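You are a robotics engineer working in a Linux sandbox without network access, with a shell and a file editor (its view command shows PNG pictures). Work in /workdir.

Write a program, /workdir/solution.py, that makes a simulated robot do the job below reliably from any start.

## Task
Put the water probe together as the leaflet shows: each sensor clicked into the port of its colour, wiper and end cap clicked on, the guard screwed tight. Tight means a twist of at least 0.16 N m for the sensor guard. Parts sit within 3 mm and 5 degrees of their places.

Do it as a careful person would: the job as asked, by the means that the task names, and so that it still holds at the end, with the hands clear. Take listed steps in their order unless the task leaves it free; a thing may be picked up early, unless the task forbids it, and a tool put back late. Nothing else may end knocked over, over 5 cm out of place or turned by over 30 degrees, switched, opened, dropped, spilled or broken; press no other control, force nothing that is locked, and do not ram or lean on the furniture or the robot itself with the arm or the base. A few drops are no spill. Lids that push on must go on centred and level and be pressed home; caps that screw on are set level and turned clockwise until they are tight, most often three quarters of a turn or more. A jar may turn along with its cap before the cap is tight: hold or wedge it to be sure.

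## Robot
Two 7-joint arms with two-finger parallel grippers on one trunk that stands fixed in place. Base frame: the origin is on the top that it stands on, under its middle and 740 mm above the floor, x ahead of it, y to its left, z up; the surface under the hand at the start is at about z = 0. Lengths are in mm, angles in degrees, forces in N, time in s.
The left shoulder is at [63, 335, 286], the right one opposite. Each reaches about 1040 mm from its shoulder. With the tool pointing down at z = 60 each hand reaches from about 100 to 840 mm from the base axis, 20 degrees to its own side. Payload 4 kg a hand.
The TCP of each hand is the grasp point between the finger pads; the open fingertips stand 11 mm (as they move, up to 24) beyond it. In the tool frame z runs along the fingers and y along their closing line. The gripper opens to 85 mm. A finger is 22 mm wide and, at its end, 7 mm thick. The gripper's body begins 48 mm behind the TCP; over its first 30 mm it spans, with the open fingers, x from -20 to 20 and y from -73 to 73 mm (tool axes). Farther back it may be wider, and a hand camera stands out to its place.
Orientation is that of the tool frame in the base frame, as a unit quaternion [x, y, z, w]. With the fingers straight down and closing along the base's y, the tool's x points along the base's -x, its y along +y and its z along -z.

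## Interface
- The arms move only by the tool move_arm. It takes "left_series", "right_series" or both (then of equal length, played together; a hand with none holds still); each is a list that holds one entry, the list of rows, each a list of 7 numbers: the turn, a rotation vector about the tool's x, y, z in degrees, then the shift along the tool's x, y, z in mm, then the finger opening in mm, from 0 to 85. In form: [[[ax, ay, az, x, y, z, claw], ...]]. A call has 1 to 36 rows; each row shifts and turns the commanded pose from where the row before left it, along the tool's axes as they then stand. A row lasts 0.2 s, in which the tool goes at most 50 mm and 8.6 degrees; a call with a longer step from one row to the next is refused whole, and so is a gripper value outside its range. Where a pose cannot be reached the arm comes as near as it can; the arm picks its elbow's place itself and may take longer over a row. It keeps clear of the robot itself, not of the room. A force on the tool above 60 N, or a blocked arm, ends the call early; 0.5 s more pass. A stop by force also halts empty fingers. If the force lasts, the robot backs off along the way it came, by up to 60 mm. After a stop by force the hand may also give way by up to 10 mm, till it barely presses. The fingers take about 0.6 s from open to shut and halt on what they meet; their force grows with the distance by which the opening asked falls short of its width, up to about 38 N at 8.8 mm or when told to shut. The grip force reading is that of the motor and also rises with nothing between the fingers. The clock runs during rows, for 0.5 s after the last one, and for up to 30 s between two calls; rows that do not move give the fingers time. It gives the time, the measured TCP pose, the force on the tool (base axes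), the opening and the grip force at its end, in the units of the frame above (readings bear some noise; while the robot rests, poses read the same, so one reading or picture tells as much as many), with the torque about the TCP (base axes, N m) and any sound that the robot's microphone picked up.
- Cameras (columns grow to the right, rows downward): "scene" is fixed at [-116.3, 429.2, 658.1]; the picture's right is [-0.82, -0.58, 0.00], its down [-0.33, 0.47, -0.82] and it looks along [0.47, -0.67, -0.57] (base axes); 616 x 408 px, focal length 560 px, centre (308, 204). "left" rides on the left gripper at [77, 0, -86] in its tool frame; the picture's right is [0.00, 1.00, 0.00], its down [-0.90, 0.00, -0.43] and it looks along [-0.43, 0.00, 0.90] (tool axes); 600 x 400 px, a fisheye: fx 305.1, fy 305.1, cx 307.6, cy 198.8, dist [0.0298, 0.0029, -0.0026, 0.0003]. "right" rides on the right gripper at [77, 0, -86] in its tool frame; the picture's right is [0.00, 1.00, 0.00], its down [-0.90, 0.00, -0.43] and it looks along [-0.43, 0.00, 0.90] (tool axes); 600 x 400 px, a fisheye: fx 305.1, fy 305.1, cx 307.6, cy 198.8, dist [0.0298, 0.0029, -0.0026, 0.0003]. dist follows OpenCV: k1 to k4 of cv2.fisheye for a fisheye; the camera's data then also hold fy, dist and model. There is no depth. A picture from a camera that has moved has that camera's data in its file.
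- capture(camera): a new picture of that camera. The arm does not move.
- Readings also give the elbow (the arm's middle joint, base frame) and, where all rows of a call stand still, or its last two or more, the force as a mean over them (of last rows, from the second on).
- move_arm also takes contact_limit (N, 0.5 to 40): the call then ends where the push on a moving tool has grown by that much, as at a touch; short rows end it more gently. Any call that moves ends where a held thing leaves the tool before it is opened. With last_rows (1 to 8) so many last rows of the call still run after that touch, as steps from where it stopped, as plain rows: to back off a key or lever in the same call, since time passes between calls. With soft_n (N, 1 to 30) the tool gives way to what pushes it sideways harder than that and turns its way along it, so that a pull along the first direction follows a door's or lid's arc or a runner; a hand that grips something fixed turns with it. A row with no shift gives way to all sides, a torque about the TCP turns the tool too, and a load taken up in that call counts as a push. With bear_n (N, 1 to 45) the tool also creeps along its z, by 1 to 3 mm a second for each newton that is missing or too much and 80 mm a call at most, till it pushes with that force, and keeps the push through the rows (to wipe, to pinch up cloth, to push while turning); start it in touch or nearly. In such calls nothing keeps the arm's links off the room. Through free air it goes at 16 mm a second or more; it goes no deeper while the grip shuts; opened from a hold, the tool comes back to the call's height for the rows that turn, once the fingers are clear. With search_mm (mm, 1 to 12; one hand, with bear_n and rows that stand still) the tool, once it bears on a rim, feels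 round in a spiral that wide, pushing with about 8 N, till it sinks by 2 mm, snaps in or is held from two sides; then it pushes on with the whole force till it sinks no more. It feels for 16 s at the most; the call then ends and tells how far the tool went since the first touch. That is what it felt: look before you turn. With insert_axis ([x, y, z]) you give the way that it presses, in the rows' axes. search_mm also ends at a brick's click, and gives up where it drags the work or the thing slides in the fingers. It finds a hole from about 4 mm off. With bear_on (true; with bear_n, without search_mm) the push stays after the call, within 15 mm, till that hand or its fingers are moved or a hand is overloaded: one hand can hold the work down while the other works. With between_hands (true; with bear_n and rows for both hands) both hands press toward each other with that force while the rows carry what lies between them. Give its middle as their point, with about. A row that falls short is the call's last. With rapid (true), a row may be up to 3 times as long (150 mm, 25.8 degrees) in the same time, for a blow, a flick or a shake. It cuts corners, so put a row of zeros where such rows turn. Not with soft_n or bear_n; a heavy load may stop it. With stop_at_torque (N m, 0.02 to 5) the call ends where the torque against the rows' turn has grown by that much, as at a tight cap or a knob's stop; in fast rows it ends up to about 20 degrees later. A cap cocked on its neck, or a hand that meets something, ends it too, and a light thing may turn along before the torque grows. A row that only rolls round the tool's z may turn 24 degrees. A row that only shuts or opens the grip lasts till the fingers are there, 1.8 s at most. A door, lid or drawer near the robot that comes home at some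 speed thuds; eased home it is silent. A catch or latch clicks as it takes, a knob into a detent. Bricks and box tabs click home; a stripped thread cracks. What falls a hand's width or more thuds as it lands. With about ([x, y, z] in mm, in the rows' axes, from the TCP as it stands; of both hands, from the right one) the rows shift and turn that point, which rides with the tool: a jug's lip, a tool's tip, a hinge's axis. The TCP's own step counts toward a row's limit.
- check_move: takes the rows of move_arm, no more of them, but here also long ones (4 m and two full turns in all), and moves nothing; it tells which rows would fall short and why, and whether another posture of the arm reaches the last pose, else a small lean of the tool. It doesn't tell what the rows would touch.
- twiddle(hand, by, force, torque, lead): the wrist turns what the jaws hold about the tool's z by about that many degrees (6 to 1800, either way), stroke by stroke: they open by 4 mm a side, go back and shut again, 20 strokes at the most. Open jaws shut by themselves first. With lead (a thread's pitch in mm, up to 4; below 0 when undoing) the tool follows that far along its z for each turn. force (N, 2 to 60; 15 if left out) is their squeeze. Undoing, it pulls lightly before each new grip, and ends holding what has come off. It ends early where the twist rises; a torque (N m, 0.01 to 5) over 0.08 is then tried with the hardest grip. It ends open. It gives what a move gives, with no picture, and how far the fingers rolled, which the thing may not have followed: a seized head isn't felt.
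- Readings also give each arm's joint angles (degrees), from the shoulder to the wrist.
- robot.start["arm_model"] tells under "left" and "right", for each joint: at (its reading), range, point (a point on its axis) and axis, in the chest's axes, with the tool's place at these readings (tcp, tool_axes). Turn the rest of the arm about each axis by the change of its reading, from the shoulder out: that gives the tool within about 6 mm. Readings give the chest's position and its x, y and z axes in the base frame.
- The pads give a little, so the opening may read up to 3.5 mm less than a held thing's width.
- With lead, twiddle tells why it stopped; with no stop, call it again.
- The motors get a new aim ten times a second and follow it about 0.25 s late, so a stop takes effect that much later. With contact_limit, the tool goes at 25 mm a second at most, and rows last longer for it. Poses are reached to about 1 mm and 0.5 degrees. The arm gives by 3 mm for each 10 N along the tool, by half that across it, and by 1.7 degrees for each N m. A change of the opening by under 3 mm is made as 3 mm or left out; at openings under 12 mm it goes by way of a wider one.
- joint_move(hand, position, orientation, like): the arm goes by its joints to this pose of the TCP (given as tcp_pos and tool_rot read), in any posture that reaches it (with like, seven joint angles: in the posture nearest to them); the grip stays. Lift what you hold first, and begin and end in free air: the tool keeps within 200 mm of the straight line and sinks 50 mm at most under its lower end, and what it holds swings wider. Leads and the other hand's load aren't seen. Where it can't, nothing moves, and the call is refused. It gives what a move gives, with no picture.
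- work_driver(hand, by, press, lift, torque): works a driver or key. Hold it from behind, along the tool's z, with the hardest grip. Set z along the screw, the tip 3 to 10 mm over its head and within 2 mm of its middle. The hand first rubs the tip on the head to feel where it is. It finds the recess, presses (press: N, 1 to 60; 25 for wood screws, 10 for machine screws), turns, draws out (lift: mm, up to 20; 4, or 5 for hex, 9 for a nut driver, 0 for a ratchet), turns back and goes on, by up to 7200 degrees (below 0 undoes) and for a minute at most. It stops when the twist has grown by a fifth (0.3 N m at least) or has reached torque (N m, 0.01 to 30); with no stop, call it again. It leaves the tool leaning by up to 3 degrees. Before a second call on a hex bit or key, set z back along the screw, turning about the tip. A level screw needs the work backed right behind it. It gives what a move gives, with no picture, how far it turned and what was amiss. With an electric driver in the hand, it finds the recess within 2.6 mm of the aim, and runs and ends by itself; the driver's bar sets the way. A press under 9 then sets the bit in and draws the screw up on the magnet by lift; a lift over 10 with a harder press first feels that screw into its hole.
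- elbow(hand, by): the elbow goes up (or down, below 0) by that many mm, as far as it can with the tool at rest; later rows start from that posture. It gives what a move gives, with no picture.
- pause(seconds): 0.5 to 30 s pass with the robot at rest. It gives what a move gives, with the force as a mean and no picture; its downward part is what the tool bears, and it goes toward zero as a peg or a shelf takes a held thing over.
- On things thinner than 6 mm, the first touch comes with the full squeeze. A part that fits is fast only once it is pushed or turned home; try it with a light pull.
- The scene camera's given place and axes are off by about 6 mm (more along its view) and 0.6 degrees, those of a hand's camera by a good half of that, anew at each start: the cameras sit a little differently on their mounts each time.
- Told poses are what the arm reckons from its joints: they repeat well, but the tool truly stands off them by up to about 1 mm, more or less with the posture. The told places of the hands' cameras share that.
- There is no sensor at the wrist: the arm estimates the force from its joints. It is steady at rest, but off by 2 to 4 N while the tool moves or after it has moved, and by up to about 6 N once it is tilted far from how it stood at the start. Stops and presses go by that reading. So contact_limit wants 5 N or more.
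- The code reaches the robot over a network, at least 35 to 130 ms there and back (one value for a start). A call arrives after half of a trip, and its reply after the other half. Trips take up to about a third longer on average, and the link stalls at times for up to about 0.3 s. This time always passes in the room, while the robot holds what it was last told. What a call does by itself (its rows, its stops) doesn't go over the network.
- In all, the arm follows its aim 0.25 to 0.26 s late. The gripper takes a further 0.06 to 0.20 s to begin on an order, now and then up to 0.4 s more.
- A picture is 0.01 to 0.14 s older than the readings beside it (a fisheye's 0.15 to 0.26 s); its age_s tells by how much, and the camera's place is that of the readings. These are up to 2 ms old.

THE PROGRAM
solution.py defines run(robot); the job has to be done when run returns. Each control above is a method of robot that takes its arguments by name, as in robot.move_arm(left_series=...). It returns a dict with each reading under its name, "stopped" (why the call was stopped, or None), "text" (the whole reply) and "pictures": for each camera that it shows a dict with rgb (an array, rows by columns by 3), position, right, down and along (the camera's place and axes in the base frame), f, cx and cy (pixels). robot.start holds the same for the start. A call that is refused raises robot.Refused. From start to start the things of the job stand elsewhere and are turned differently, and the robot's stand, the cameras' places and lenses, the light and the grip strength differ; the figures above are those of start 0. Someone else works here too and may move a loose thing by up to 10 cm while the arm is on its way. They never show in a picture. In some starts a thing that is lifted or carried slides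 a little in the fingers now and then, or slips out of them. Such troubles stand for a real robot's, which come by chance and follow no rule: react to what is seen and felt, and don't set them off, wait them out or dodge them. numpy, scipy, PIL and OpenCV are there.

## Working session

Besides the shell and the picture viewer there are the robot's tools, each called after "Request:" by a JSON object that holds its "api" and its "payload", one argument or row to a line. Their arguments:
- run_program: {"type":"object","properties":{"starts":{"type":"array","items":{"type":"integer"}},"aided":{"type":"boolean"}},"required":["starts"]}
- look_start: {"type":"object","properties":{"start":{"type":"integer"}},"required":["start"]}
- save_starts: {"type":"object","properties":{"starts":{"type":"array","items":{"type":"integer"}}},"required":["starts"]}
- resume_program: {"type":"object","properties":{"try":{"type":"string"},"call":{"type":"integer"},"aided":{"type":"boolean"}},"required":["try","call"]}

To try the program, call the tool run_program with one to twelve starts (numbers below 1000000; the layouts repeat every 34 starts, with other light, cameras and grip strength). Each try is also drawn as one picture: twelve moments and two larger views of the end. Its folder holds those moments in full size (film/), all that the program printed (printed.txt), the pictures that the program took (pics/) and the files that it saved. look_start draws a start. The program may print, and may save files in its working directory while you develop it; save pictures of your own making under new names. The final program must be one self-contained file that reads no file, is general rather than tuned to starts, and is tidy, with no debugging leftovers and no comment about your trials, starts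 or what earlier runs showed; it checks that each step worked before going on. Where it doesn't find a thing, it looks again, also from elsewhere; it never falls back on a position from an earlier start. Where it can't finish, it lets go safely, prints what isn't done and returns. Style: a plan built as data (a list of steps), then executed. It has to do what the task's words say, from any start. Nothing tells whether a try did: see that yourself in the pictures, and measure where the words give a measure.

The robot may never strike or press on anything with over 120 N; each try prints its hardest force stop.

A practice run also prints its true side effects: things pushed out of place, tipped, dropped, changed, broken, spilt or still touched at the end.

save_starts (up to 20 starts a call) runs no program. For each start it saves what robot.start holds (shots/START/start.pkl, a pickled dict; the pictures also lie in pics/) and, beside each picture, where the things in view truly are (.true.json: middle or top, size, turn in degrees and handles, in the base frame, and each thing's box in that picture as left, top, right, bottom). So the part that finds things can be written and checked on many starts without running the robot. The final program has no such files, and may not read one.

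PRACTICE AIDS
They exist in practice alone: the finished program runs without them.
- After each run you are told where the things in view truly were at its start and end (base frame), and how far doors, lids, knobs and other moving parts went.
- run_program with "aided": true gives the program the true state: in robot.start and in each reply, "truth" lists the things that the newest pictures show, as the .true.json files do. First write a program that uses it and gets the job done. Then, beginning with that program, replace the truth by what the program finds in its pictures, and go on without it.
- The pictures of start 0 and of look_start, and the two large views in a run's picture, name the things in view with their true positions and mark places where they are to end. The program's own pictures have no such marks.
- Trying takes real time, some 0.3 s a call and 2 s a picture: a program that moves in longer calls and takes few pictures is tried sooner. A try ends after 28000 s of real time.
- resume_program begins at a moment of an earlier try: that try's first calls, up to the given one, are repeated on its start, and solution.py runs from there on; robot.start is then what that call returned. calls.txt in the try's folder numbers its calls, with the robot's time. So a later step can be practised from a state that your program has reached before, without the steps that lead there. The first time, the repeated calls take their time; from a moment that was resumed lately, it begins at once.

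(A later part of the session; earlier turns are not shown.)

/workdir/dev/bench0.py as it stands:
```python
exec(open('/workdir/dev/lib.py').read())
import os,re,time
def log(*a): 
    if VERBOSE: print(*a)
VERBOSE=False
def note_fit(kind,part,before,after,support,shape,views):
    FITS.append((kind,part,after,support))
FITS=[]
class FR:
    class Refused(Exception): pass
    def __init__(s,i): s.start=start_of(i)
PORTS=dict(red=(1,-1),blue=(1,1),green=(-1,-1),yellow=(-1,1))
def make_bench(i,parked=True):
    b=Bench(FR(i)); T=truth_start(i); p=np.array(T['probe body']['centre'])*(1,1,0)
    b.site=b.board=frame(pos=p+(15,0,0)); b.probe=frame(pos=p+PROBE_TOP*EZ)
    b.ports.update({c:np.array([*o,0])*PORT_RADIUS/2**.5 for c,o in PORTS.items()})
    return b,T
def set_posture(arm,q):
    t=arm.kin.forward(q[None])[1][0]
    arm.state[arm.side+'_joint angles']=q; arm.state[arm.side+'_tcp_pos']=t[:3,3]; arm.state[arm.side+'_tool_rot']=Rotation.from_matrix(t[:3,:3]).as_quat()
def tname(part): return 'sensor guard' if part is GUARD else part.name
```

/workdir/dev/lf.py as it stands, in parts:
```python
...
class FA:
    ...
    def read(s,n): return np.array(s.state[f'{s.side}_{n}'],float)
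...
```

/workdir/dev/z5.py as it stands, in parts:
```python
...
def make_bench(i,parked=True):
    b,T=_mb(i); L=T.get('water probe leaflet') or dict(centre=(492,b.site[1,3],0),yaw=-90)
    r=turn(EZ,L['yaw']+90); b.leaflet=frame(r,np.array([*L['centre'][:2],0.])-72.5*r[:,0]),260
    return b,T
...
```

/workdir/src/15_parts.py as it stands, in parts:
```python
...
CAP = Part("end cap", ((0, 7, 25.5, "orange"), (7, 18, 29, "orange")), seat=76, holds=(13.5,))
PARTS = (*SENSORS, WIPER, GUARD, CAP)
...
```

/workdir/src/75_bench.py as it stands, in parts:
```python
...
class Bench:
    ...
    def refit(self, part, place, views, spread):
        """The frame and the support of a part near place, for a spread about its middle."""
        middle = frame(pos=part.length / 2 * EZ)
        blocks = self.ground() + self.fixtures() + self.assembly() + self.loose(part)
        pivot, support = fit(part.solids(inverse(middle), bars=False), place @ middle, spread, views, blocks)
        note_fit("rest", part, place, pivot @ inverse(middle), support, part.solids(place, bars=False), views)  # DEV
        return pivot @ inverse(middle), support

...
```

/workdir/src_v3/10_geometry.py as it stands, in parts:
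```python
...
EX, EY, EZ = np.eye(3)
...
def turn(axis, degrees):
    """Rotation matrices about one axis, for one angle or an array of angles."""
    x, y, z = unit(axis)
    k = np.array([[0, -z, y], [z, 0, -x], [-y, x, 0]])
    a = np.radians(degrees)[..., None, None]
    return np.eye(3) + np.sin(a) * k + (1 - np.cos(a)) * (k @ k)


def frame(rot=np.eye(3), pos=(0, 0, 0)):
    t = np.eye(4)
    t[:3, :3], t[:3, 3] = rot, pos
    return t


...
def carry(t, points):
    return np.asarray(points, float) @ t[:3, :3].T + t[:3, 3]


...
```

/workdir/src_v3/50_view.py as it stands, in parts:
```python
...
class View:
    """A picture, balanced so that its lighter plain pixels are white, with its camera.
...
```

```bash
cd /workdir && grep -h -A2 -E ">> drag " runs/04[0-5]*/log.txt runs/03*/log.txt | cut -c1-210 | head -60; grep -h -A3 -E ">> push " runs/04[3-6]*/log.txt | grep -E ">> push" | cut -c1-170 | head -70
```

```text
>> drag 0.57 [-17.5 -30.3   0. ] TRUE [151.0, 220.0, 6.0] tilt 90 yaw 127.0 [cpu 206]
  #352 795s r move_ {'contact_limit': 14} p[121.  179.4  36.1] z[0.0, -0.0, -1.0] F[ 1.   0.1 -1.4] w0.0 g23.6 q[  61   53  -39   91 -140  -51   35]   
  #353 797s r move_  p[121.7 179.2  86.5] z[0.0, -0.0, -1.0] F[ 0.1 -0.6 -1.3] w0.0 g24.1 q[  59   49  -42   89 -142  -57   37]   
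--
>> drag 0.77 [-17.5 -30.3   0. ] TRUE [151.0, 220.0, 6.0] tilt 90 yaw 127.0 [cpu 222]
  #367 846s r move_ {'contact_limit': 14} p[120.7 178.7  35.8] z[-0.0, 0.0, -1.0] F[ 0.6  0.6 -1.2] w0.0 g26.8 q[101  48  30  93 149 -47  32]   
  #368 847s r move_  p[121.  178.9  85.6] z[0.0, -0.0, -1.0] F[ 0.3 -1.  -1.4] w0.0 g26.3 q[103  44  33  91 152 -53  30]   
--
>> drag 0.77 [-17.5 -30.3   0. ] TRUE [149.0, 221.0, 6.0] tilt 90 yaw 127.0 [cpu 240]
  #382 897s r move_ {'contact_limit': 14} p[118.3 181.6  34.8] z[-0.0, 0.0, -1.0] F[ 0.9 -0.6 -1.3] w0.0 g26.3 q[  61   53  -39   91 -139  -50   35]   
  #383 898s r move_  p[117.6 181.4  85.7] z[-0.0, 0.0, -1.0] F[ 1.   0.3 -1.5] w0.0 g26.6 q[  59   49  -42   89 -142  -56   37]   
--
>> drag 0.8 [-17.5 -30.3   0. ] TRUE [153.0, 214.0, 6.0] tilt 90 yaw -55.0 [cpu 256]
  #398 948s r move_ {'contact_limit': 14} p[122.6 174.3  35.4] z[0.0, -0.0, -1.0] F[ 1.6  0.6 -0.5] w0.0 g26.6 q[101  48  30  94 149 -47  32]   
  #399 950s r move_  p[122.5 174.7  85.2] z[0.0, -0.0, -1.0] F[ 1.2 -0.1 -2.1] w0.0 g26.1 q[103  44  33  92 152 -53  30]   
--
>> drag 0.91 [-17.5 -30.3   0. ] TRUE [153.0, 213.0, 6.0] tilt 90 yaw -55.0 [cpu 271]
  #415 1002s r move_ {'contact_limit': 14} p[121.6 174.2  35.9] z[-0.0, -0.0, -1.0] F[ 1.9 -0.8 -1.4] w0.0 g23.9 q[  60   53  -39   92 -140  -50   35]   
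  #416 1004s r move_  p[121.5 173.5  86.1] z[-0.0, -0.0, -1.0] F[ 1.4  0.5 -0.4] w0.0 g24.5 q[  59   49  -42   90 -142  -56   37]   
--
>> drag 0.86 [-17.5 -30.3   0. ] TRUE [153.0, 213.0, 6.0] tilt 90 yaw -56.0 [cpu 307]
  #447 1101s r move_ {'contact_limit': 14} p[122.3 173.4  36. ] z[-0.01, -0.0, -1.0] F[ 1.   1.1 -0.4] w0.0 g24.3 q[  60   53  -39   92 -140  -50   35]   
  #448 1103s r move_  p[121.7 173.9  86. ] z[-0.01, -0.0, -1.0] F[-0.8 -0.2 -0.8] w0.0 g24.8 q[  58   49  -43   90 -142  -56   38]   
--
>> drag 0.59 [-17.5 -30.3   0. ] TRUE [153.0, 213.0, 6.0] tilt 90 yaw -56.0 [cpu 324]
  #463 1152s r move_ {'contact_limit': 14} p[121.4 173.5  35.2] z[-0.0, 0.0, -1.0] F[-0.5  1.2 -0.2] w0.0 g26.9 q[101  48  30  94 149 -46  33]   
  #464 1154s r move_  p[120.7 173.3  85.8] z[-0.0, -0.0, -1.0] F[-2.  -0.8 -0.3] w0.0 g26.5 q[103  43  33  92 152 -53  30]   
--
>> drag 1.01 [-17.5 -30.3   0. ] TRUE [151.0, 214.0, 6.0] tilt 90 yaw 122.0 [cpu 338]
  #480 1206s r move_ {'contact_limit': 14} p[119.6 173.9  35.7] z[0.0, 0.0, -1.0] F[ 0.3  0.7 -0.4] w0.0 g27.1 q[  60   53  -39   92 -139  -50   34]   
  #481 1208s r move_  p[120.  174.1  86. ] z[0.0, 0.0, -1.0] F[-1.9 -0.2 -0.8] w0.0 g26.6 q[  59   49  -43   90 -142  -56   37]   
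--
>> drag 0.81 [-17.5 -30.3   0. ] TRUE [151.0, 214.0, 6.0] tilt 90 yaw 122.0 [cpu 355]
  #496 1257s r move_ {'contact_limit': 14} p[120.4 174.   35.8] z[0.0, -0.0, -1.0] F[-0.5  0.4 -2. ] w0.0 g25.2 q[101  48  30  94 150 -46  32]   
  #497 1259s r move_  p[120.3 174.2  85.5] z[0.0, -0.0, -1.0] F[-0.6  2.1 -2.9] w0.0 g25.3 q[103  44  32  92 153 -53  29]   
--
>> drag 0.65 [-17.5 -30.3   0. ] TRUE [151.0, 213.0, 6.0] tilt 90 yaw 122.0 [cpu 369]
  #513 1311s r move_ {'contact_limit': 14} p[119.9 174.5  35.9] z[0.0, 0.0, -1.0] F[-0.1  1.7 -1.7] w0.0 g24.9 q[  61   53  -39   92 -139  -50   35]   
  #514 1312s r move_  p[119.7 173.7  85.4] z[-0.0, 0.0, -1.0] F[-1.8  1.1 -1.9] w0.0 g24.7 q[  59   48  -42   91 -142  -56   37]   
--
>> drag 0.86 [-17.5 -30.3   0. ] TRUE [151.0, 213.0, 6.0] tilt 90 yaw 121.0 [cpu 400]
  #545 1405s r move_ {'contact_limit': 14} p[119.7 174.   35.8] z[-0.0, 0.0, -1.0] F[-1.9  2.5 -1.5] w0.0 g27.0 q[  61   52  -39   92 -140  -50   35]   
  #546 1406s r move_  p[119.9 173.3  86.1] z[-0.0, 0.0, -1.0] F[-0.2  0.3 -0.8] w0.0 g26.9 q[  59   48  -42   91 -143  -56   37]   
--
>> drag 0.79 [-17.5 -30.3   0. ] TRUE [151.0, 212.0, 6.0] tilt 90 yaw 121.0 [cpu 414]
  #561 1453s r move_ {'contact_limit': 14} p[119.8 173.4  35.2] z[0.0, -0.0, -1.0] F[ 0.   0.3 -1.7] w0.0 g25.6 q[102  48  30  94 149 -46  32]   
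  #562 1454s r move_  p[119.3 173.6  85.6] z[0.0, -0.0, -1.0] F[ 0.3  1.4 -1.1] w0.0 g25.8 q[103  44  33  92 152 -53  30]   
--
>> drag 0.62 [  0. -35.   0.] TRUE [144.0, 222.0, 6.0] tilt 90 yaw 120.0 [cpu 430]
  #577 1506s r move_ {'contact_limit': 14} p[154.6 193.9  35.4] z[0.0, -0.0, -1.0] F[-1.   1.6 -1.3] w0.0 g26.8 q[  57   56  -41   87 -138  -54    8]   
  #578 1508s r move_  p[154.2 193.9  85.8] z[0.0, -0.0, -1.0] F[-1.8  1.3 -1.3] w0.0 g26.8 q[  56   52  -44   85 -141  -60   10]   
--
>> drag 0.71 [-17.5 -30.3   0. ] TRUE [145.0, 218.0, 6.0] tilt 90 yaw 120.0 [cpu 445]
  #592 1555s r move_ {'contact_limit': 14} p[114.  178.4  34.9] z[0.0, -0.0, -1.0] F[-1.7  1.1 -1.5] w0.0 g26.6 q[102  49  30  93 149 -47  31]   
  #593 1557s r move_  p[113.6 178.5  85.6] z[0.0, -0.0, -1.0] F[-1.1  1.2 -2.1] w0.0 g26.6 q[104  44  33  91 152 -53  29]   
--
>> drag -7.27 [  0. -35.   0.] TRUE [141.0, 287.0, 6.0] tilt 90 yaw 123.0 [cpu 459]
  #609 1607s r move_ {'contact_limit': 14} p[150.8 193.5  27.4] z[-0.0, 0.0, -1.0] F[ 1.7  1.4 -1.2] w0.0 g26.5 q[  58   56  -40   87 -138  -53    8]   
  #610 1609s r move_  p[150.3 194.1  77.6] z[-0.0, 0.0, -1.0] F[ 0.4  0.7 -1.8] w0.0 g26.5 q[  57   52  -43   85 -141  -58   10]   
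--
>> push right [-0.3  0.4  0. ] [ 0.   0.3 -0.9] [  -6.4 -130.8    0. ] TRUE [162.0, 278.0, 9.0] tilt 96 yaw -91.0 [cpu 244]
>> pushed [156.6 152.9   8.3] TRUE [162.0, 251.0, 9.0] tilt 96 yaw 124.0 [cpu 244]
>> push right [-1.2  0.1 -0.5] [-0.2 -0.3 -1. ] [ -0.5 116.    0. ] TRUE [150.0, 130.0, 6.0] tilt 90 yaw -180.0 [cpu 146]
>> pushed [150.  240.1   6. ] TRUE [148.0, 241.0, 6.0] tilt 90 yaw -179.0 [cpu 146]
>> push right [ 0.1 -0.   0.2] [-0.   0.5 -0.8] [-1.8 96.   0. ] TRUE [148.0, 241.0, 6.0] tilt 90 yaw -179.0 [cpu 152]
>> pushed [147.1 331.6   6. ] TRUE [148.0, 330.0, 6.0] tilt 90 yaw -179.0 [cpu 152]
>> push left [-0.6  0.8  0.4] [-0.3 -0.  -1. ] [36.4  2.6  0. ] TRUE [150.0, 34.0, 6.0] tilt 90 yaw -176.0 [cpu 159]
>> pushed [180.4  35.7   5.9] TRUE [166.0, 35.0, 6.0] tilt 90 yaw 4.0 [cpu 159]
>> push right [-0.4  0.1 -0.1] [-0.1  0.3 -1. ] [ 2.2 30.9  0. ] TRUE [297.0, 75.0, 16.0] tilt 84 yaw -121.0 [cpu 163]
>> pushed [298.9  99.8  15.8] TRUE [296.0, 96.0, 16.0] tilt 84 yaw 99.0 [cpu 163]
>> push right [-0.  -0.4 -0.2] [ 0.4  0.4 -0.8] [29.5  9.7  0. ] TRUE [296.0, 96.0, 16.0] tilt 84 yaw 99.0 [cpu 176]
>> pushed [320.  103.6  15.7] TRUE [305.0, 100.0, 16.0] tilt 84 yaw 99.0 [cpu 176]
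>> push right [-0.3  0.2 -0.4] [-0.2 -0.2 -1. ] [  5.7 -30.5   0. ] TRUE [184.0, -69.0, 36.0] tilt 81 yaw 180.0 [cpu 182]
>> pushed [188.5 -94.1  36.2] TRUE [189.0, -94.0, 35.0] tilt 87 yaw -88.0 [cpu 182]
>> push left [-0.4 -0.2  0.3] [-0.3 -0.  -1. ] [-30.7  -4.1   0. ] TRUE [189.0, -94.0, 35.0] tilt 87 yaw -88.0 [cpu 189]
>> pushed [164.5 -98.9  34. ] TRUE [176.0, -94.0, 34.0] tilt 84 yaw -96.0 [cpu 189]
>> push right [-0.3 -0.2 -0.5] [ 0.3  0.1 -0.9] [-22.2 -22.2   0. ] TRUE [348.0, 226.0, 17.0] tilt 0 yaw 110.0 [cpu 192]
>> pushed [329.9 206.9  17. ] TRUE [331.0, 209.0, 17.0] tilt 0 yaw 109.0 [cpu 192]
>> push left [ 0.4 -0.2  0.1] [-0.3  0.2 -1. ] [-12.9  28.2   0. ] TRUE [295.0, 390.0, 16.0] tilt 84 yaw 127.0 [cpu 147]
>> pushed [285.7 413.1  15.7] TRUE [281.0, 411.0, 16.0] tilt 84 yaw -38.0 [cpu 147]
>> push left [0.5 0.4 0.8] [-0.2 -0.2 -1. ] [22.6 21.2  0. ] TRUE [280.0, 411.0, 17.0] tilt 82 yaw -34.0 [cpu 157]
>> pushed [299.4 428.7  15.8] TRUE [299.0, 429.0, 16.0] tilt 84 yaw -38.0 [cpu 157]
>> push right [-0.1 -0.4 -0.4] [-0.2 -0.3 -1. ] [ 14.9 -27.2   0. ] TRUE [206.0, 48.0, 37.0] tilt 90 yaw 180.0 [cpu 164]
>> pushed [218.4  26.3  37.1] TRUE [220.0, 26.0, 37.0] tilt 90 yaw -59.0 [cpu 164]
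>> push right [ 0.1 -0.4 -0.7] [-0.3 -0.  -1. ] [-26.5 -16.    0. ] TRUE [220.0, 26.0, 37.0] tilt 90 yaw -59.0 [cpu 169]
>> pushed [198.9  13.4  36.2] TRUE [208.0, 16.0, 37.0] tilt 89 yaw -61.0 [cpu 169]
>> push right [ 1.6 -0.1  0.1] [-0.  0. -1.] [-22.2 -22.2   0. ] TRUE [323.0, 61.0, 17.0] tilt 0 yaw 46.0 [cpu 171]
>> pushed [305.3  42.7  17. ] TRUE [304.0, 42.0, 17.0] tilt 0 yaw 47.0 [cpu 171]
>> push left [-0.1  0.2 -0.2] [-0.3 -0.1 -1. ] [17.2 25.8  0. ] TRUE [182.0, 80.0, 12.0] tilt 77 yaw 103.0 [cpu 163]
>> pushed [196.7 100.1   7.8] TRUE [104.0, 195.0, 8.0] tilt 84 yaw 19.0 [cpu 163]
>> push left [-0.  -0.5 -0.8] [-0.4  0.4 -0.8] [30.2  6.9  0. ] TRUE [102.0, 194.0, 8.0] tilt 84 yaw 18.0 [cpu 180]
>> pushed [126.4 199.8   7.8] TRUE [134.0, 195.0, 8.0] tilt 84 yaw -92.0 [cpu 180]
>> push left [-0.1  0.1 -0.9] [ 0.  0. -1.] [-10.8 -29.    0. ] TRUE [231.0, -319.0, 37.0] tilt 90 yaw 71.0 [cpu 184]
>> pushed [ 221.8 -342.    37. ] TRUE [222.0, -341.0, 37.0] tilt 90 yaw -111.0 [cpu 184]
>> push right [-0.6 -0.2 -0.2] [-0.3 -0.1 -1. ] [-29.   10.9   0. ] TRUE [222.0, -341.0, 37.0] tilt 90 yaw -111.0 [cpu 190]
>> pushed [ 198.1 -331.5   36.3] TRUE [209.0, -334.0, 36.0] tilt 88 yaw -112.0 [cpu 190]
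>> push right [ 0.3 -0.4 -0.3] [ 0. -0. -1.] [ 23.  -20.8   0. ] TRUE [295.0, 259.0, 12.0] tilt 92 yaw 132.0 [cpu 171]
>> pushed [314.2 243.2  15.8] TRUE [327.0, 259.0, 12.0] tilt 92 yaw 117.0 [cpu 171]
>> push right [-0.2  0.1  0.9] [-0.2 -0.3 -0.9] [ -0.1 -31.    0. ] TRUE [171.0, -189.0, 35.0] tilt 83 yaw 180.0 [cpu 178]
>> pushed [ 171.6 -212.7   33.9] TRUE [148.0, -559.0, 29.0] tilt 90 yaw -94.0 [cpu 178]
>> push left [-0.6  0.5  1.2] [-0.1  0.3 -1. ] [19.1 24.5  0. ] TRUE [327.0, 259.0, 12.0] tilt 92 yaw 117.0 [cpu 309]
>> pushed [343.  279.4  12.2] TRUE [340.0, 272.0, 12.0] tilt 92 yaw 34.0 [cpu 309]
>> push left [0.1 0.5 0.5] [-0.  0. -1.] [24.5 19.   0. ] TRUE [340.0, 272.0, 12.0] tilt 92 yaw 34.0 [cpu 312]
>> pushed [360.4 288.2  12.2] TRUE [361.0, 287.0, 12.0] tilt 92 yaw -143.0 [cpu 312]
>> push right [ 0.2 -0.5  0.5] [ 0.5  0.1 -0.8] [-18.8  24.7   0. ] TRUE [361.0, 287.0, 12.0] tilt 92 yaw -143.0 [cpu 421]
>> pushed [346.3 308.5   7.8] TRUE [353.0, 300.0, 11.0] tilt 90 yaw -142.0 [cpu 421]
>> push right [-0.3 -0.3 -1. ] [ 0.2  0.2 -1. ] [24.3 19.2  0. ] TRUE [353.0, 300.0, 11.0] tilt 90 yaw -142.0 [cpu 425]
>> pushed [373.8 316.8   7.8] TRUE [399.0, 318.0, 8.0] tilt 84 yaw -174.0 [cpu 425]
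>> push right [0.4 0.3 2.4] [ 0.  0. -1.] [23.6  4.1  0. ] TRUE [234.0, 344.0, 14.0] tilt 90 yaw 10.0 [cpu 111]
>> pushed [246.5 347.1  13.9] TRUE [241.0, 346.0, 14.0] tilt 90 yaw -170.0 [cpu 111]
>> push right [0.2 0.1 0.2] [-0.2  0.2 -1. ] [  5.1 -30.6   0. ] TRUE [241.0, 346.0, 14.0] tilt 90 yaw -170.0 [cpu 199]
>> pushed [245.7 321.9  14. ] TRUE [244.0, 320.0, 14.0] tilt 90 yaw -170.0 [cpu 199]
>> push right [0.5 1.  2.1] [-0.  0. -1.] [23.6  4.3  0. ] TRUE [244.0, 320.0, 14.0] tilt 90 yaw -170.0 [cpu 224]
>> pushed [256.3 322.4  14. ] TRUE [256.0, 322.0, 14.0] tilt 90 yaw -170.0 [cpu 224]
>> push left [-0.4 -0.  -0.3] [ 0.1 -0.7 -0.7] [ -6.8 -16.7   0. ] TRUE [123.0, 351.0, 6.0] tilt 90 yaw 158.0 [cpu 91]
>> pushed [118.  339.4   5.9] TRUE [122.0, 349.0, 6.0] tilt 90 yaw 158.0 [cpu 91]
>> push left [-0.   0.5  0.2] [ 0.1 -0.7 -0.7] [-20.8 -52.    0. ] TRUE [122.0, 349.0, 6.0] tilt 90 yaw 158.0 [cpu 180]
>> pushed [103.2 303.3   5.9] TRUE [112.0, 315.0, 6.0] tilt 90 yaw 158.0 [cpu 180]
>> push right [-0.2 -0.3 -0.2] [-0.4  0.6 -0.7] [ 6.7 16.7  0. ] TRUE [112.0, 315.0, 6.0] tilt 90 yaw 158.0 [cpu 203]
>> pushed [115.3 326.3   5.9] TRUE [112.0, 319.0, 6.0] tilt 90 yaw 160.0 [cpu 203]
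>> push right [-1.1  0.1 -0.4] [-0.5  0.2 -0.8] [ -6.3 -16.8   0. ] TRUE [112.0, 319.0, 6.0] tilt 90 yaw 160.0 [cpu 231]
>> pushed [107.2 307.8   5.9] TRUE [108.0, 308.0, 6.0] tilt 90 yaw 159.0 [cpu 231]
>> push right [-0.  -0.1 -0.6] [-0.1  0.7 -0.7] [11.2 28.9  0. ] TRUE [108.0, 308.0, 6.0] tilt 90 yaw 159.0 [cpu 255]
>> pushed [115.9 330.7   6. ] TRUE [112.0, 318.0, 6.0] tilt 90 yaw 160.0 [cpu 255]
>> push left [-0.4  0.3 -0. ] [ 0.1 -0.7 -0.7] [ -6.4 -16.8   0. ] TRUE [112.0, 318.0, 6.0] tilt 90 yaw 160.0 [cpu 277]
>> pushed [106.5 305.8   5.9] TRUE [111.0, 318.0, 6.0] tilt 90 yaw 160.0 [cpu 277]
>> push right [-1.1 -0.3  0. ] [-0.1  0.7 -0.7] [ 6.3 16.8  0. ] TRUE [111.0, 318.0, 6.0] tilt 90 yaw 160.0 [cpu 333]
>> pushed [114.6 328.2   6. ] TRUE [111.0, 318.0, 6.0] tilt 90 yaw 159.0 [cpu 333]
>> push left [ 0.4 -0.1 -0.4] [ 0.1 -0.7 -0.7] [ -6.4 -16.8   0. ] TRUE [111.0, 318.0, 6.0] tilt 90 yaw 159.0 [cpu 357]
>> pushed [106.1 306.8   6. ] TRUE [111.0, 318.0, 6.0] tilt 90 yaw 159.0 [cpu 357]
```

```bash
cd /workdir && cat src/53_fit.py; cat > dev/tc.py <<'EOF'
exec(open('/workdir/dev/lf.py').read().split('def find_leaflet')[0])
def load(d,k):
    p,_,st,side,m=pickle.load(open(f'{d}/v{k:03d}.pkl','rb')); p=dict(p); p['rgb']=cv2.imdecode(p['rgb'],1); return View(p,FA(st,side,m))
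def capfits(d):
    out=[]
    with open(d+'/fits.pkl','rb') as f:
        while True:
            try: r=pickle.load(f)
            except EOFError: break
            if r[1]=='rest' and r[2]=='end cap' and len(r[6])>1: out.append(r)
    return out
if __name__=='__main__':
  for s,lay in ((67,33),(74,6)):
    d=f'runs/048_start{s}'; b,T=make_bench(lay)
    for p in PARTS[:-1]: b.fitted.append(p)
    if s==74: b.board=frame(turn(EZ,-4),(305,39,0)); b.probe=frame(turn(EZ,-4),(290,39,83.2))
    for r in capfits(d)[:14]:
        views=[load(d,k) for k in r[6]]; place,sup=r[4],r[5]
        p2,s2=b.refit(CAP,place,views,(2,2,3,6,6,0))
        print(s,r[0],len(views),carry(place,9*EZ),round(sup,2),'->',carry(p2,9*EZ),p2[:3,2].round(2).tolist(),round(s2,2),flush=True)
EOF
OMP_NUM_THREADS=1 python dev/tc.py
```

```text
# ---------------------------------------------------------------- fitting outlines to pictures

BLUR = 0.7      # how far, in pixels, edges may seem to lie outside an outline
WORTH = 12      # as how many independent points the outline in one picture counts


def outline(view, shape, blocks):
    """Points on the outlines of a shape's cylinders that a view shows, with their
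    pixels, the outward directions in the picture, and the colours inside."""
    origin = view.camera[:3, 3]
    points, tangents, owners = [], [], []
    for i, (t, (radius, half)) in enumerate(shape.cylinders):
        eye = carry(inverse(t), origin)
        spacing = 3.5 * np.linalg.norm(eye) / view.focal[0]
        spokes = turn(EZ, np.linspace(0, 360, int(np.clip(6.3 * radius / spacing, 12, 90)), endpoint=False)) @ EX
        local = [(radius * spokes + end * EZ, np.cross(EZ, spokes)) for end in (-half, half)]
        if np.hypot(*eye[:2]) > radius and half > spacing / 2:
            heights = np.linspace(-half, half, int(2 * half / spacing) + 3)[1:-1, None] * EZ
            grazing = np.degrees(np.arccos(radius / np.hypot(*eye[:2])))
            for spoke in turn(EZ, np.array([grazing, -grazing])) @ unit(eye * (1, 1, 0)):
                local.append((radius * spoke + heights, np.tile(EZ, (len(heights), 1))))
        for where, along in local:
            points.append(carry(t, where))
            tangents.append(along @ t[:3, :3].T)
            owners += [i] * len(where)
    points, tangents, owners = np.vstack(points), np.vstack(tangents), np.array(owners)
    pixels = view.project(points)
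    normals = unit(view.project(points + 0.1 * tangents) - pixels + 1e-9) @ np.array([[0, 1], [-1, 0]])
    scene = shape + blocks
    distance, index = scene.hit(origin, view.rays(np.array([pixels + 1.2 * normals, pixels - 1.2 * normals])))
    flipped = index[0] == owners
    normals[flipped] *= -1
    distance, beyond = np.where(flipped, distance[1], distance[0]), np.where(flipped, index[1], index[0])
    names = np.array(scene.colours + [None] * (len(scene.boxes) + 1))
    colours = names[owners]
    keep = (flipped != (index[1] == owners)) & (distance > np.linalg.norm(points - origin, axis=1) - 3)
    keep &= (names[beyond] != colours) | (distance > np.linalg.norm(points - origin, axis=1) + 12)
    keep &= view.sample(view.open, (pixels + 1.5 * normals)[None])[0] > 0.9
    return points[keep], pixels[keep], normals[keep], colours[keep]


def edge_strengths(view, pixels, normals, colours, reach):
    """For each outline point, how well an edge of its colour shows at each half pixel along its normal."""
    steps = np.arange(-2 * reach - 5, 2 * reach + 6)[None, :, None] / 2
    line = pixels[:, None] + steps * normals[:, None]
    across = normals[:, None] @ np.array([[0, 1.2], [-1.2, 0]])
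    rgb = sum(view.sample(view.rgb, line + k * across) for k in (-1, 0, 1)) / 3
    light = ndimage.uniform_filter1d(rgb.max(axis=2), 15, axis=1)[:, 5:-5]
    change = np.linalg.norm(rgb[:, 7:-3] - rgb[:, 3:-7], axis=2) / (light + 0.25)
    strength = change / (change + 0.1) * (change / (ndimage.maximum_filter1d(change, 9, axis=1) + 1e-6)) ** 3
    inside, outside = rgb[:, :-10], rgb[:, 10:]
    for colour in set(colours):
        rows = colours == colour
        gate = likeness(inside[rows], "steel" if colour == "white" else colour)
        if colour in HUES:
            gate *= 1 - 0.8 * likeness(outside[rows], colour)
        elif colour == "black":
            gate *= outside[rows].sum(axis=2) > inside[rows].sum(axis=2)
        strength[rows] *= gate * (0.7 if colour in ("steel", "white") else 1.0)
    return strength * (view.sample(view.open, line[:, 5:-5]) > 0.9)


def fit(shape, pivot, spread, views, blocks):
    """Move a shape, given in its pivot frame, so that its outline suits the views. The spread is how far
    the pivot may be off along and about its axes (mm, degrees). Returns the new pivot and the support, 0 to 1.
    A seventh unknown widens the outline, as blur does, so that it is not taken for nearness."""
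    spread, found = np.array(spread, float), np.zeros(7)
    random, support = np.random.default_rng(0), 0.0
    for reach, width in ((26, 1.0), (10, 0.35), (4, 0.0), (3, 0.0)):
        place = pivot @ nudge(found[:6] * spread)
        motions = [pivot @ nudge((found[:6] + 0.01 * e) * spread) @ inverse(place) for e in np.eye(6)]
        slopes, tables = [], []
        for view in views:
            points, pixels, normals, colours = outline(view, shape.moved(place), blocks)
            if len(points):
                shifts = [((view.project(carry(motion, points)) - pixels) * normals).sum(axis=1) for motion in motions]
                slopes.append(np.stack([*np.multiply(shifts, 100), np.full(len(points), BLUR)], 1))
                tables.append(edge_strengths(view, pixels + BLUR * found[6] * normals, normals, colours, reach))
        if sum(map(len, tables)) < 12:
            return pivot, 0.0
        slopes, table = np.vstack(slopes), np.vstack(tables)
        step = rough_step(slopes, table, found, width, random) if width else np.zeros(7)
        step, support = fine_step(slopes, table, found, step, WORTH * len(tables))
        found += step
    return pivot @ nudge(found[:6] * spread), support


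def rough_step(slopes, table, found, width, random):
    """The best of many random steps, drawn ever closer round the better ones."""
    mean, scatter, rows = np.zeros(7), np.eye(7) * width * 1.2, np.arange(len(table))
    for _ in range(7):
        steps = mean + random.normal(size=(700, 7)) @ scatter
        steps[0] = mean
        offsets = 2 * steps @ slopes.T
        blur = np.clip(np.median(offsets.std(axis=0)) / 4, 1.5, 6)
        soft = ndimage.gaussian_filter1d(ndimage.maximum_filter1d(table, 2 * int(blur) + 1), blur)
        soft = np.pad(soft, ((0, 0), (1, 1)))
        columns = np.clip(np.rint(offsets + soft.shape[1] // 2), 0, soft.shape[1] - 1).astype(int)
        score = soft[rows, columns].mean(axis=1) - 0.004 * ((found + steps) ** 2).sum(axis=1)
        best = steps[np.argsort(-score)[:40]]
        mean, scatter = best[:10].mean(axis=0), np.linalg.cholesky(np.cov(best.T) * 1.3 + 1e-8 * np.eye(7)).T
    return mean


def fine_step(slopes, table, found, step, worth):
    """Least squares to the nearest edges, and the mean strength of the edges that are met."""
    offsets = (np.arange(table.shape[1]) - table.shape[1] // 2) / 2
    for sigma in (2.0, 1.5, 1.2, 1.0, 1.0, 1.0):
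        near = table * np.exp(-0.5 * ((offsets - (slopes @ step)[:, None]) / sigma) ** 2)
        weights, targets = near.max(axis=1), near @ offsets / (near.sum(axis=1) + 1e-9)
        targets += 0.5 * (targets - slopes @ step)
        pulls = slopes.T * weights * worth / max(weights.sum(), worth)
        step = np.linalg.solve(pulls @ slopes + np.eye(7), pulls @ targets - found)
    return step, float(weights.mean())Traceback (most recent call last):
  File "/workdir/dev/tc.py", line 18, in <module>
    views=[load(d,k) for k in r[6]]; place,sup=r[4],r[5]
           ~~~~^^^^^
  File "/workdir/dev/tc.py", line 3, in load
    p,_,st,side,m=pickle.load(open(f'{d}/v{k:03d}.pkl','rb')); p=dict(p); p['rgb']=cv2.imdecode(p['rgb'],1); return View(p,FA(st,side,m))
                                                                                                                    ~~~~^^^^^^^^^^^^^^^^^
  File "/workdir/src/50_view.py", line 47, in __init__
    self.mask_hand(float(np.clip(arm.read("gripper_width"), 0, 85)))
    ~~~~~~~~~~~~~~^^^^^^^^^^^^^^^^^^^^^^^^^^^^^^^^^^^^^^^^^^^^^^^^^^
  File "/workdir/src/50_view.py", line 50, in mask_hand
    camera, h, t = CAMERA @ self.arm.mount, opening / 2, fingertip(opening)
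                   ~~~~~~~^~~~~~~~~~~~~~~~
ValueError: matmul: Input operand 1 does not have enough dimensions (has 0, gufunc core with signature (n?,k),(k,m?)->(n?,m?) requires 1)
```

```bash
cd /workdir && sed -i 's/out.append(r)/out.append(r) if min(r[6])>16 else None/' dev/tc.py && OMP_NUM_THREADS=1 python dev/tc.py
```

```text
67 76 4 [360.1  72.1  17.1] 0.63 -> [359.5  72.3  19.4] [0.01, -0.0, 1.0] 0.68
67 106 2 [359.8  71.1  16.9] 0.69 -> [359.7  71.2  16.3] [0.02, 0.02, 1.0] 0.71
67 111 4 [393.2  90.3   9. ] 0.4 -> [391.8  90.6  13.6] [0.28, -0.04, 0.96] 0.61
67 112 2 [392.3  91.8   9. ] 0.38 -> [391.7  91.9  14.4] [0.33, 0.01, 0.94] 0.66
67 113 2 [392.  102.1   9. ] 0.37 -> [391.2 101.7  15.9] [0.32, 0.03, 0.95] 0.67
67 114 2 [392.  102.1   9. ] 0.37 -> [391.2 101.7  15.9] [0.32, 0.03, 0.95] 0.67
67 115 2 [392.4 102.    9. ] 0.39 -> [391.9 101.9  14.5] [0.3, 0.03, 0.95] 0.64
67 116 2 [392.2 125.    9. ] 0.39 -> [391.6 124.7  14.6] [0.29, 0.03, 0.96] 0.64
67 117 2 [392.1 148.5   9. ] 0.43 -> [393.2 148.4  13. ] [0.32, 0.01, 0.95] 0.68
67 118 2 [391.9 156.9   9. ] 0.43 -> [393.  156.8  12.7] [0.31, 0.0, 0.95] 0.66
67 120 4 [392.7 166.3   9.1] 0.43 -> [391.2 164.4  17.1] [0.27, 0.01, 0.96] 0.65
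67 121 2 [392.7 165.    9. ] 0.42 -> [393.8 165.   12.2] [0.3, 0.0, 0.95] 0.59
67 122 2 [392.5 153.5   9. ] 0.42 -> [393.4 153.5  12. ] [0.3, -0.01, 0.95] 0.58
67 123 2 [392.9 129.    9.1] 0.4 -> [392.4 128.6  13.4] [0.24, 0.06, 0.97] 0.55
74 66 4 [365.3  73.3  17. ] 0.68 -> [365.3  73.5  18. ] [-0.01, -0.03, 1.0] 0.7
74 185 4 [382.1  77.6  17. ] 0.58 -> [382.1  77.5  17.1] [0.11, 0.03, 0.99] 0.65
74 254 2 [387.5  73.5  17. ] 0.64 -> [387.6  73.5  16.6] [0.02, -0.01, 1.0] 0.66
74 255 2 [387.   61.6  17. ] 0.65 -> [387.2  61.7  16.9] [0.07, -0.01, 1.0] 0.68
74 256 2 [385.4  39.3  17. ] 0.05 -> [385.5  39.4  17.3] [-0.01, 0.03, 1.0] 0.09
74 257 2 [387.   54.8  17. ] 0.43 -> [386.7  54.8  17. ] [-0.03, 0.01, 1.0] 0.68
74 258 2 [387.2  54.5  17. ] 0.6 -> [387.3  54.5  17. ] [0.04, -0.01, 1.0] 0.68
74 259 2 [388.7  74.8  17. ] 0.67 -> [388.8  74.8  17. ] [0.06, 0.01, 1.0] 0.68
74 260 2 [388.   67.1  17. ] 0.66 -> [388.2  67.1  16.8] [0.06, -0.0, 1.0] 0.67
74 262 4 [387.1  17.8  17. ] 0.67 -> [386.8  17.8  17.7] [0.07, -0.04, 1.0] 0.67
74 263 2 [387.6  18.1  17. ] 0.69 -> [387.7  18.1  16.8] [0.05, -0.01, 1.0] 0.71
74 264 2 [388.4   8.1  17. ] 0.7 -> [388.4   8.1  17. ] [0.05, 0.01, 1.0] 0.72
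74 265 2 [389.5  -3.   17. ] 0.7 -> [389.5  -3.   17. ] [0.05, -0.01, 1.0] 0.71
74 266 2 [390.  79.  17.] 0.08 -> [390.1  78.8  15.8] [0.09, -0.02, 1.0] 0.09
```

```bash
cd /workdir && ls && wc -l src/*.py && diff -rq src src_v3; cmp solution.py dev/final_047.py && echo same
```

```text
dev
pics
runs
shots
solution.py
src
src_v1
src_v2
src_v3
start0
tab.py
    14 src/00_head.py
    74 src/10_geometry.py
    97 src/15_parts.py
   106 src/20_kinematics.py
    81 src/30_solids.py
   296 src/40_arm.py
   133 src/50_view.py
   114 src/53_fit.py
   169 src/55_find.py
   157 src/70_grasp.py
   276 src/75_bench.py
   507 src/80_steps.py
    41 src/90_run.py
  2065 total
Files src/15_parts.py and src_v3/15_parts.py differ
Files src/55_find.py and src_v3/55_find.py differ
Files src/75_bench.py and src_v3/75_bench.py differ
Files src/80_steps.py and src_v3/80_steps.py differ
same
```

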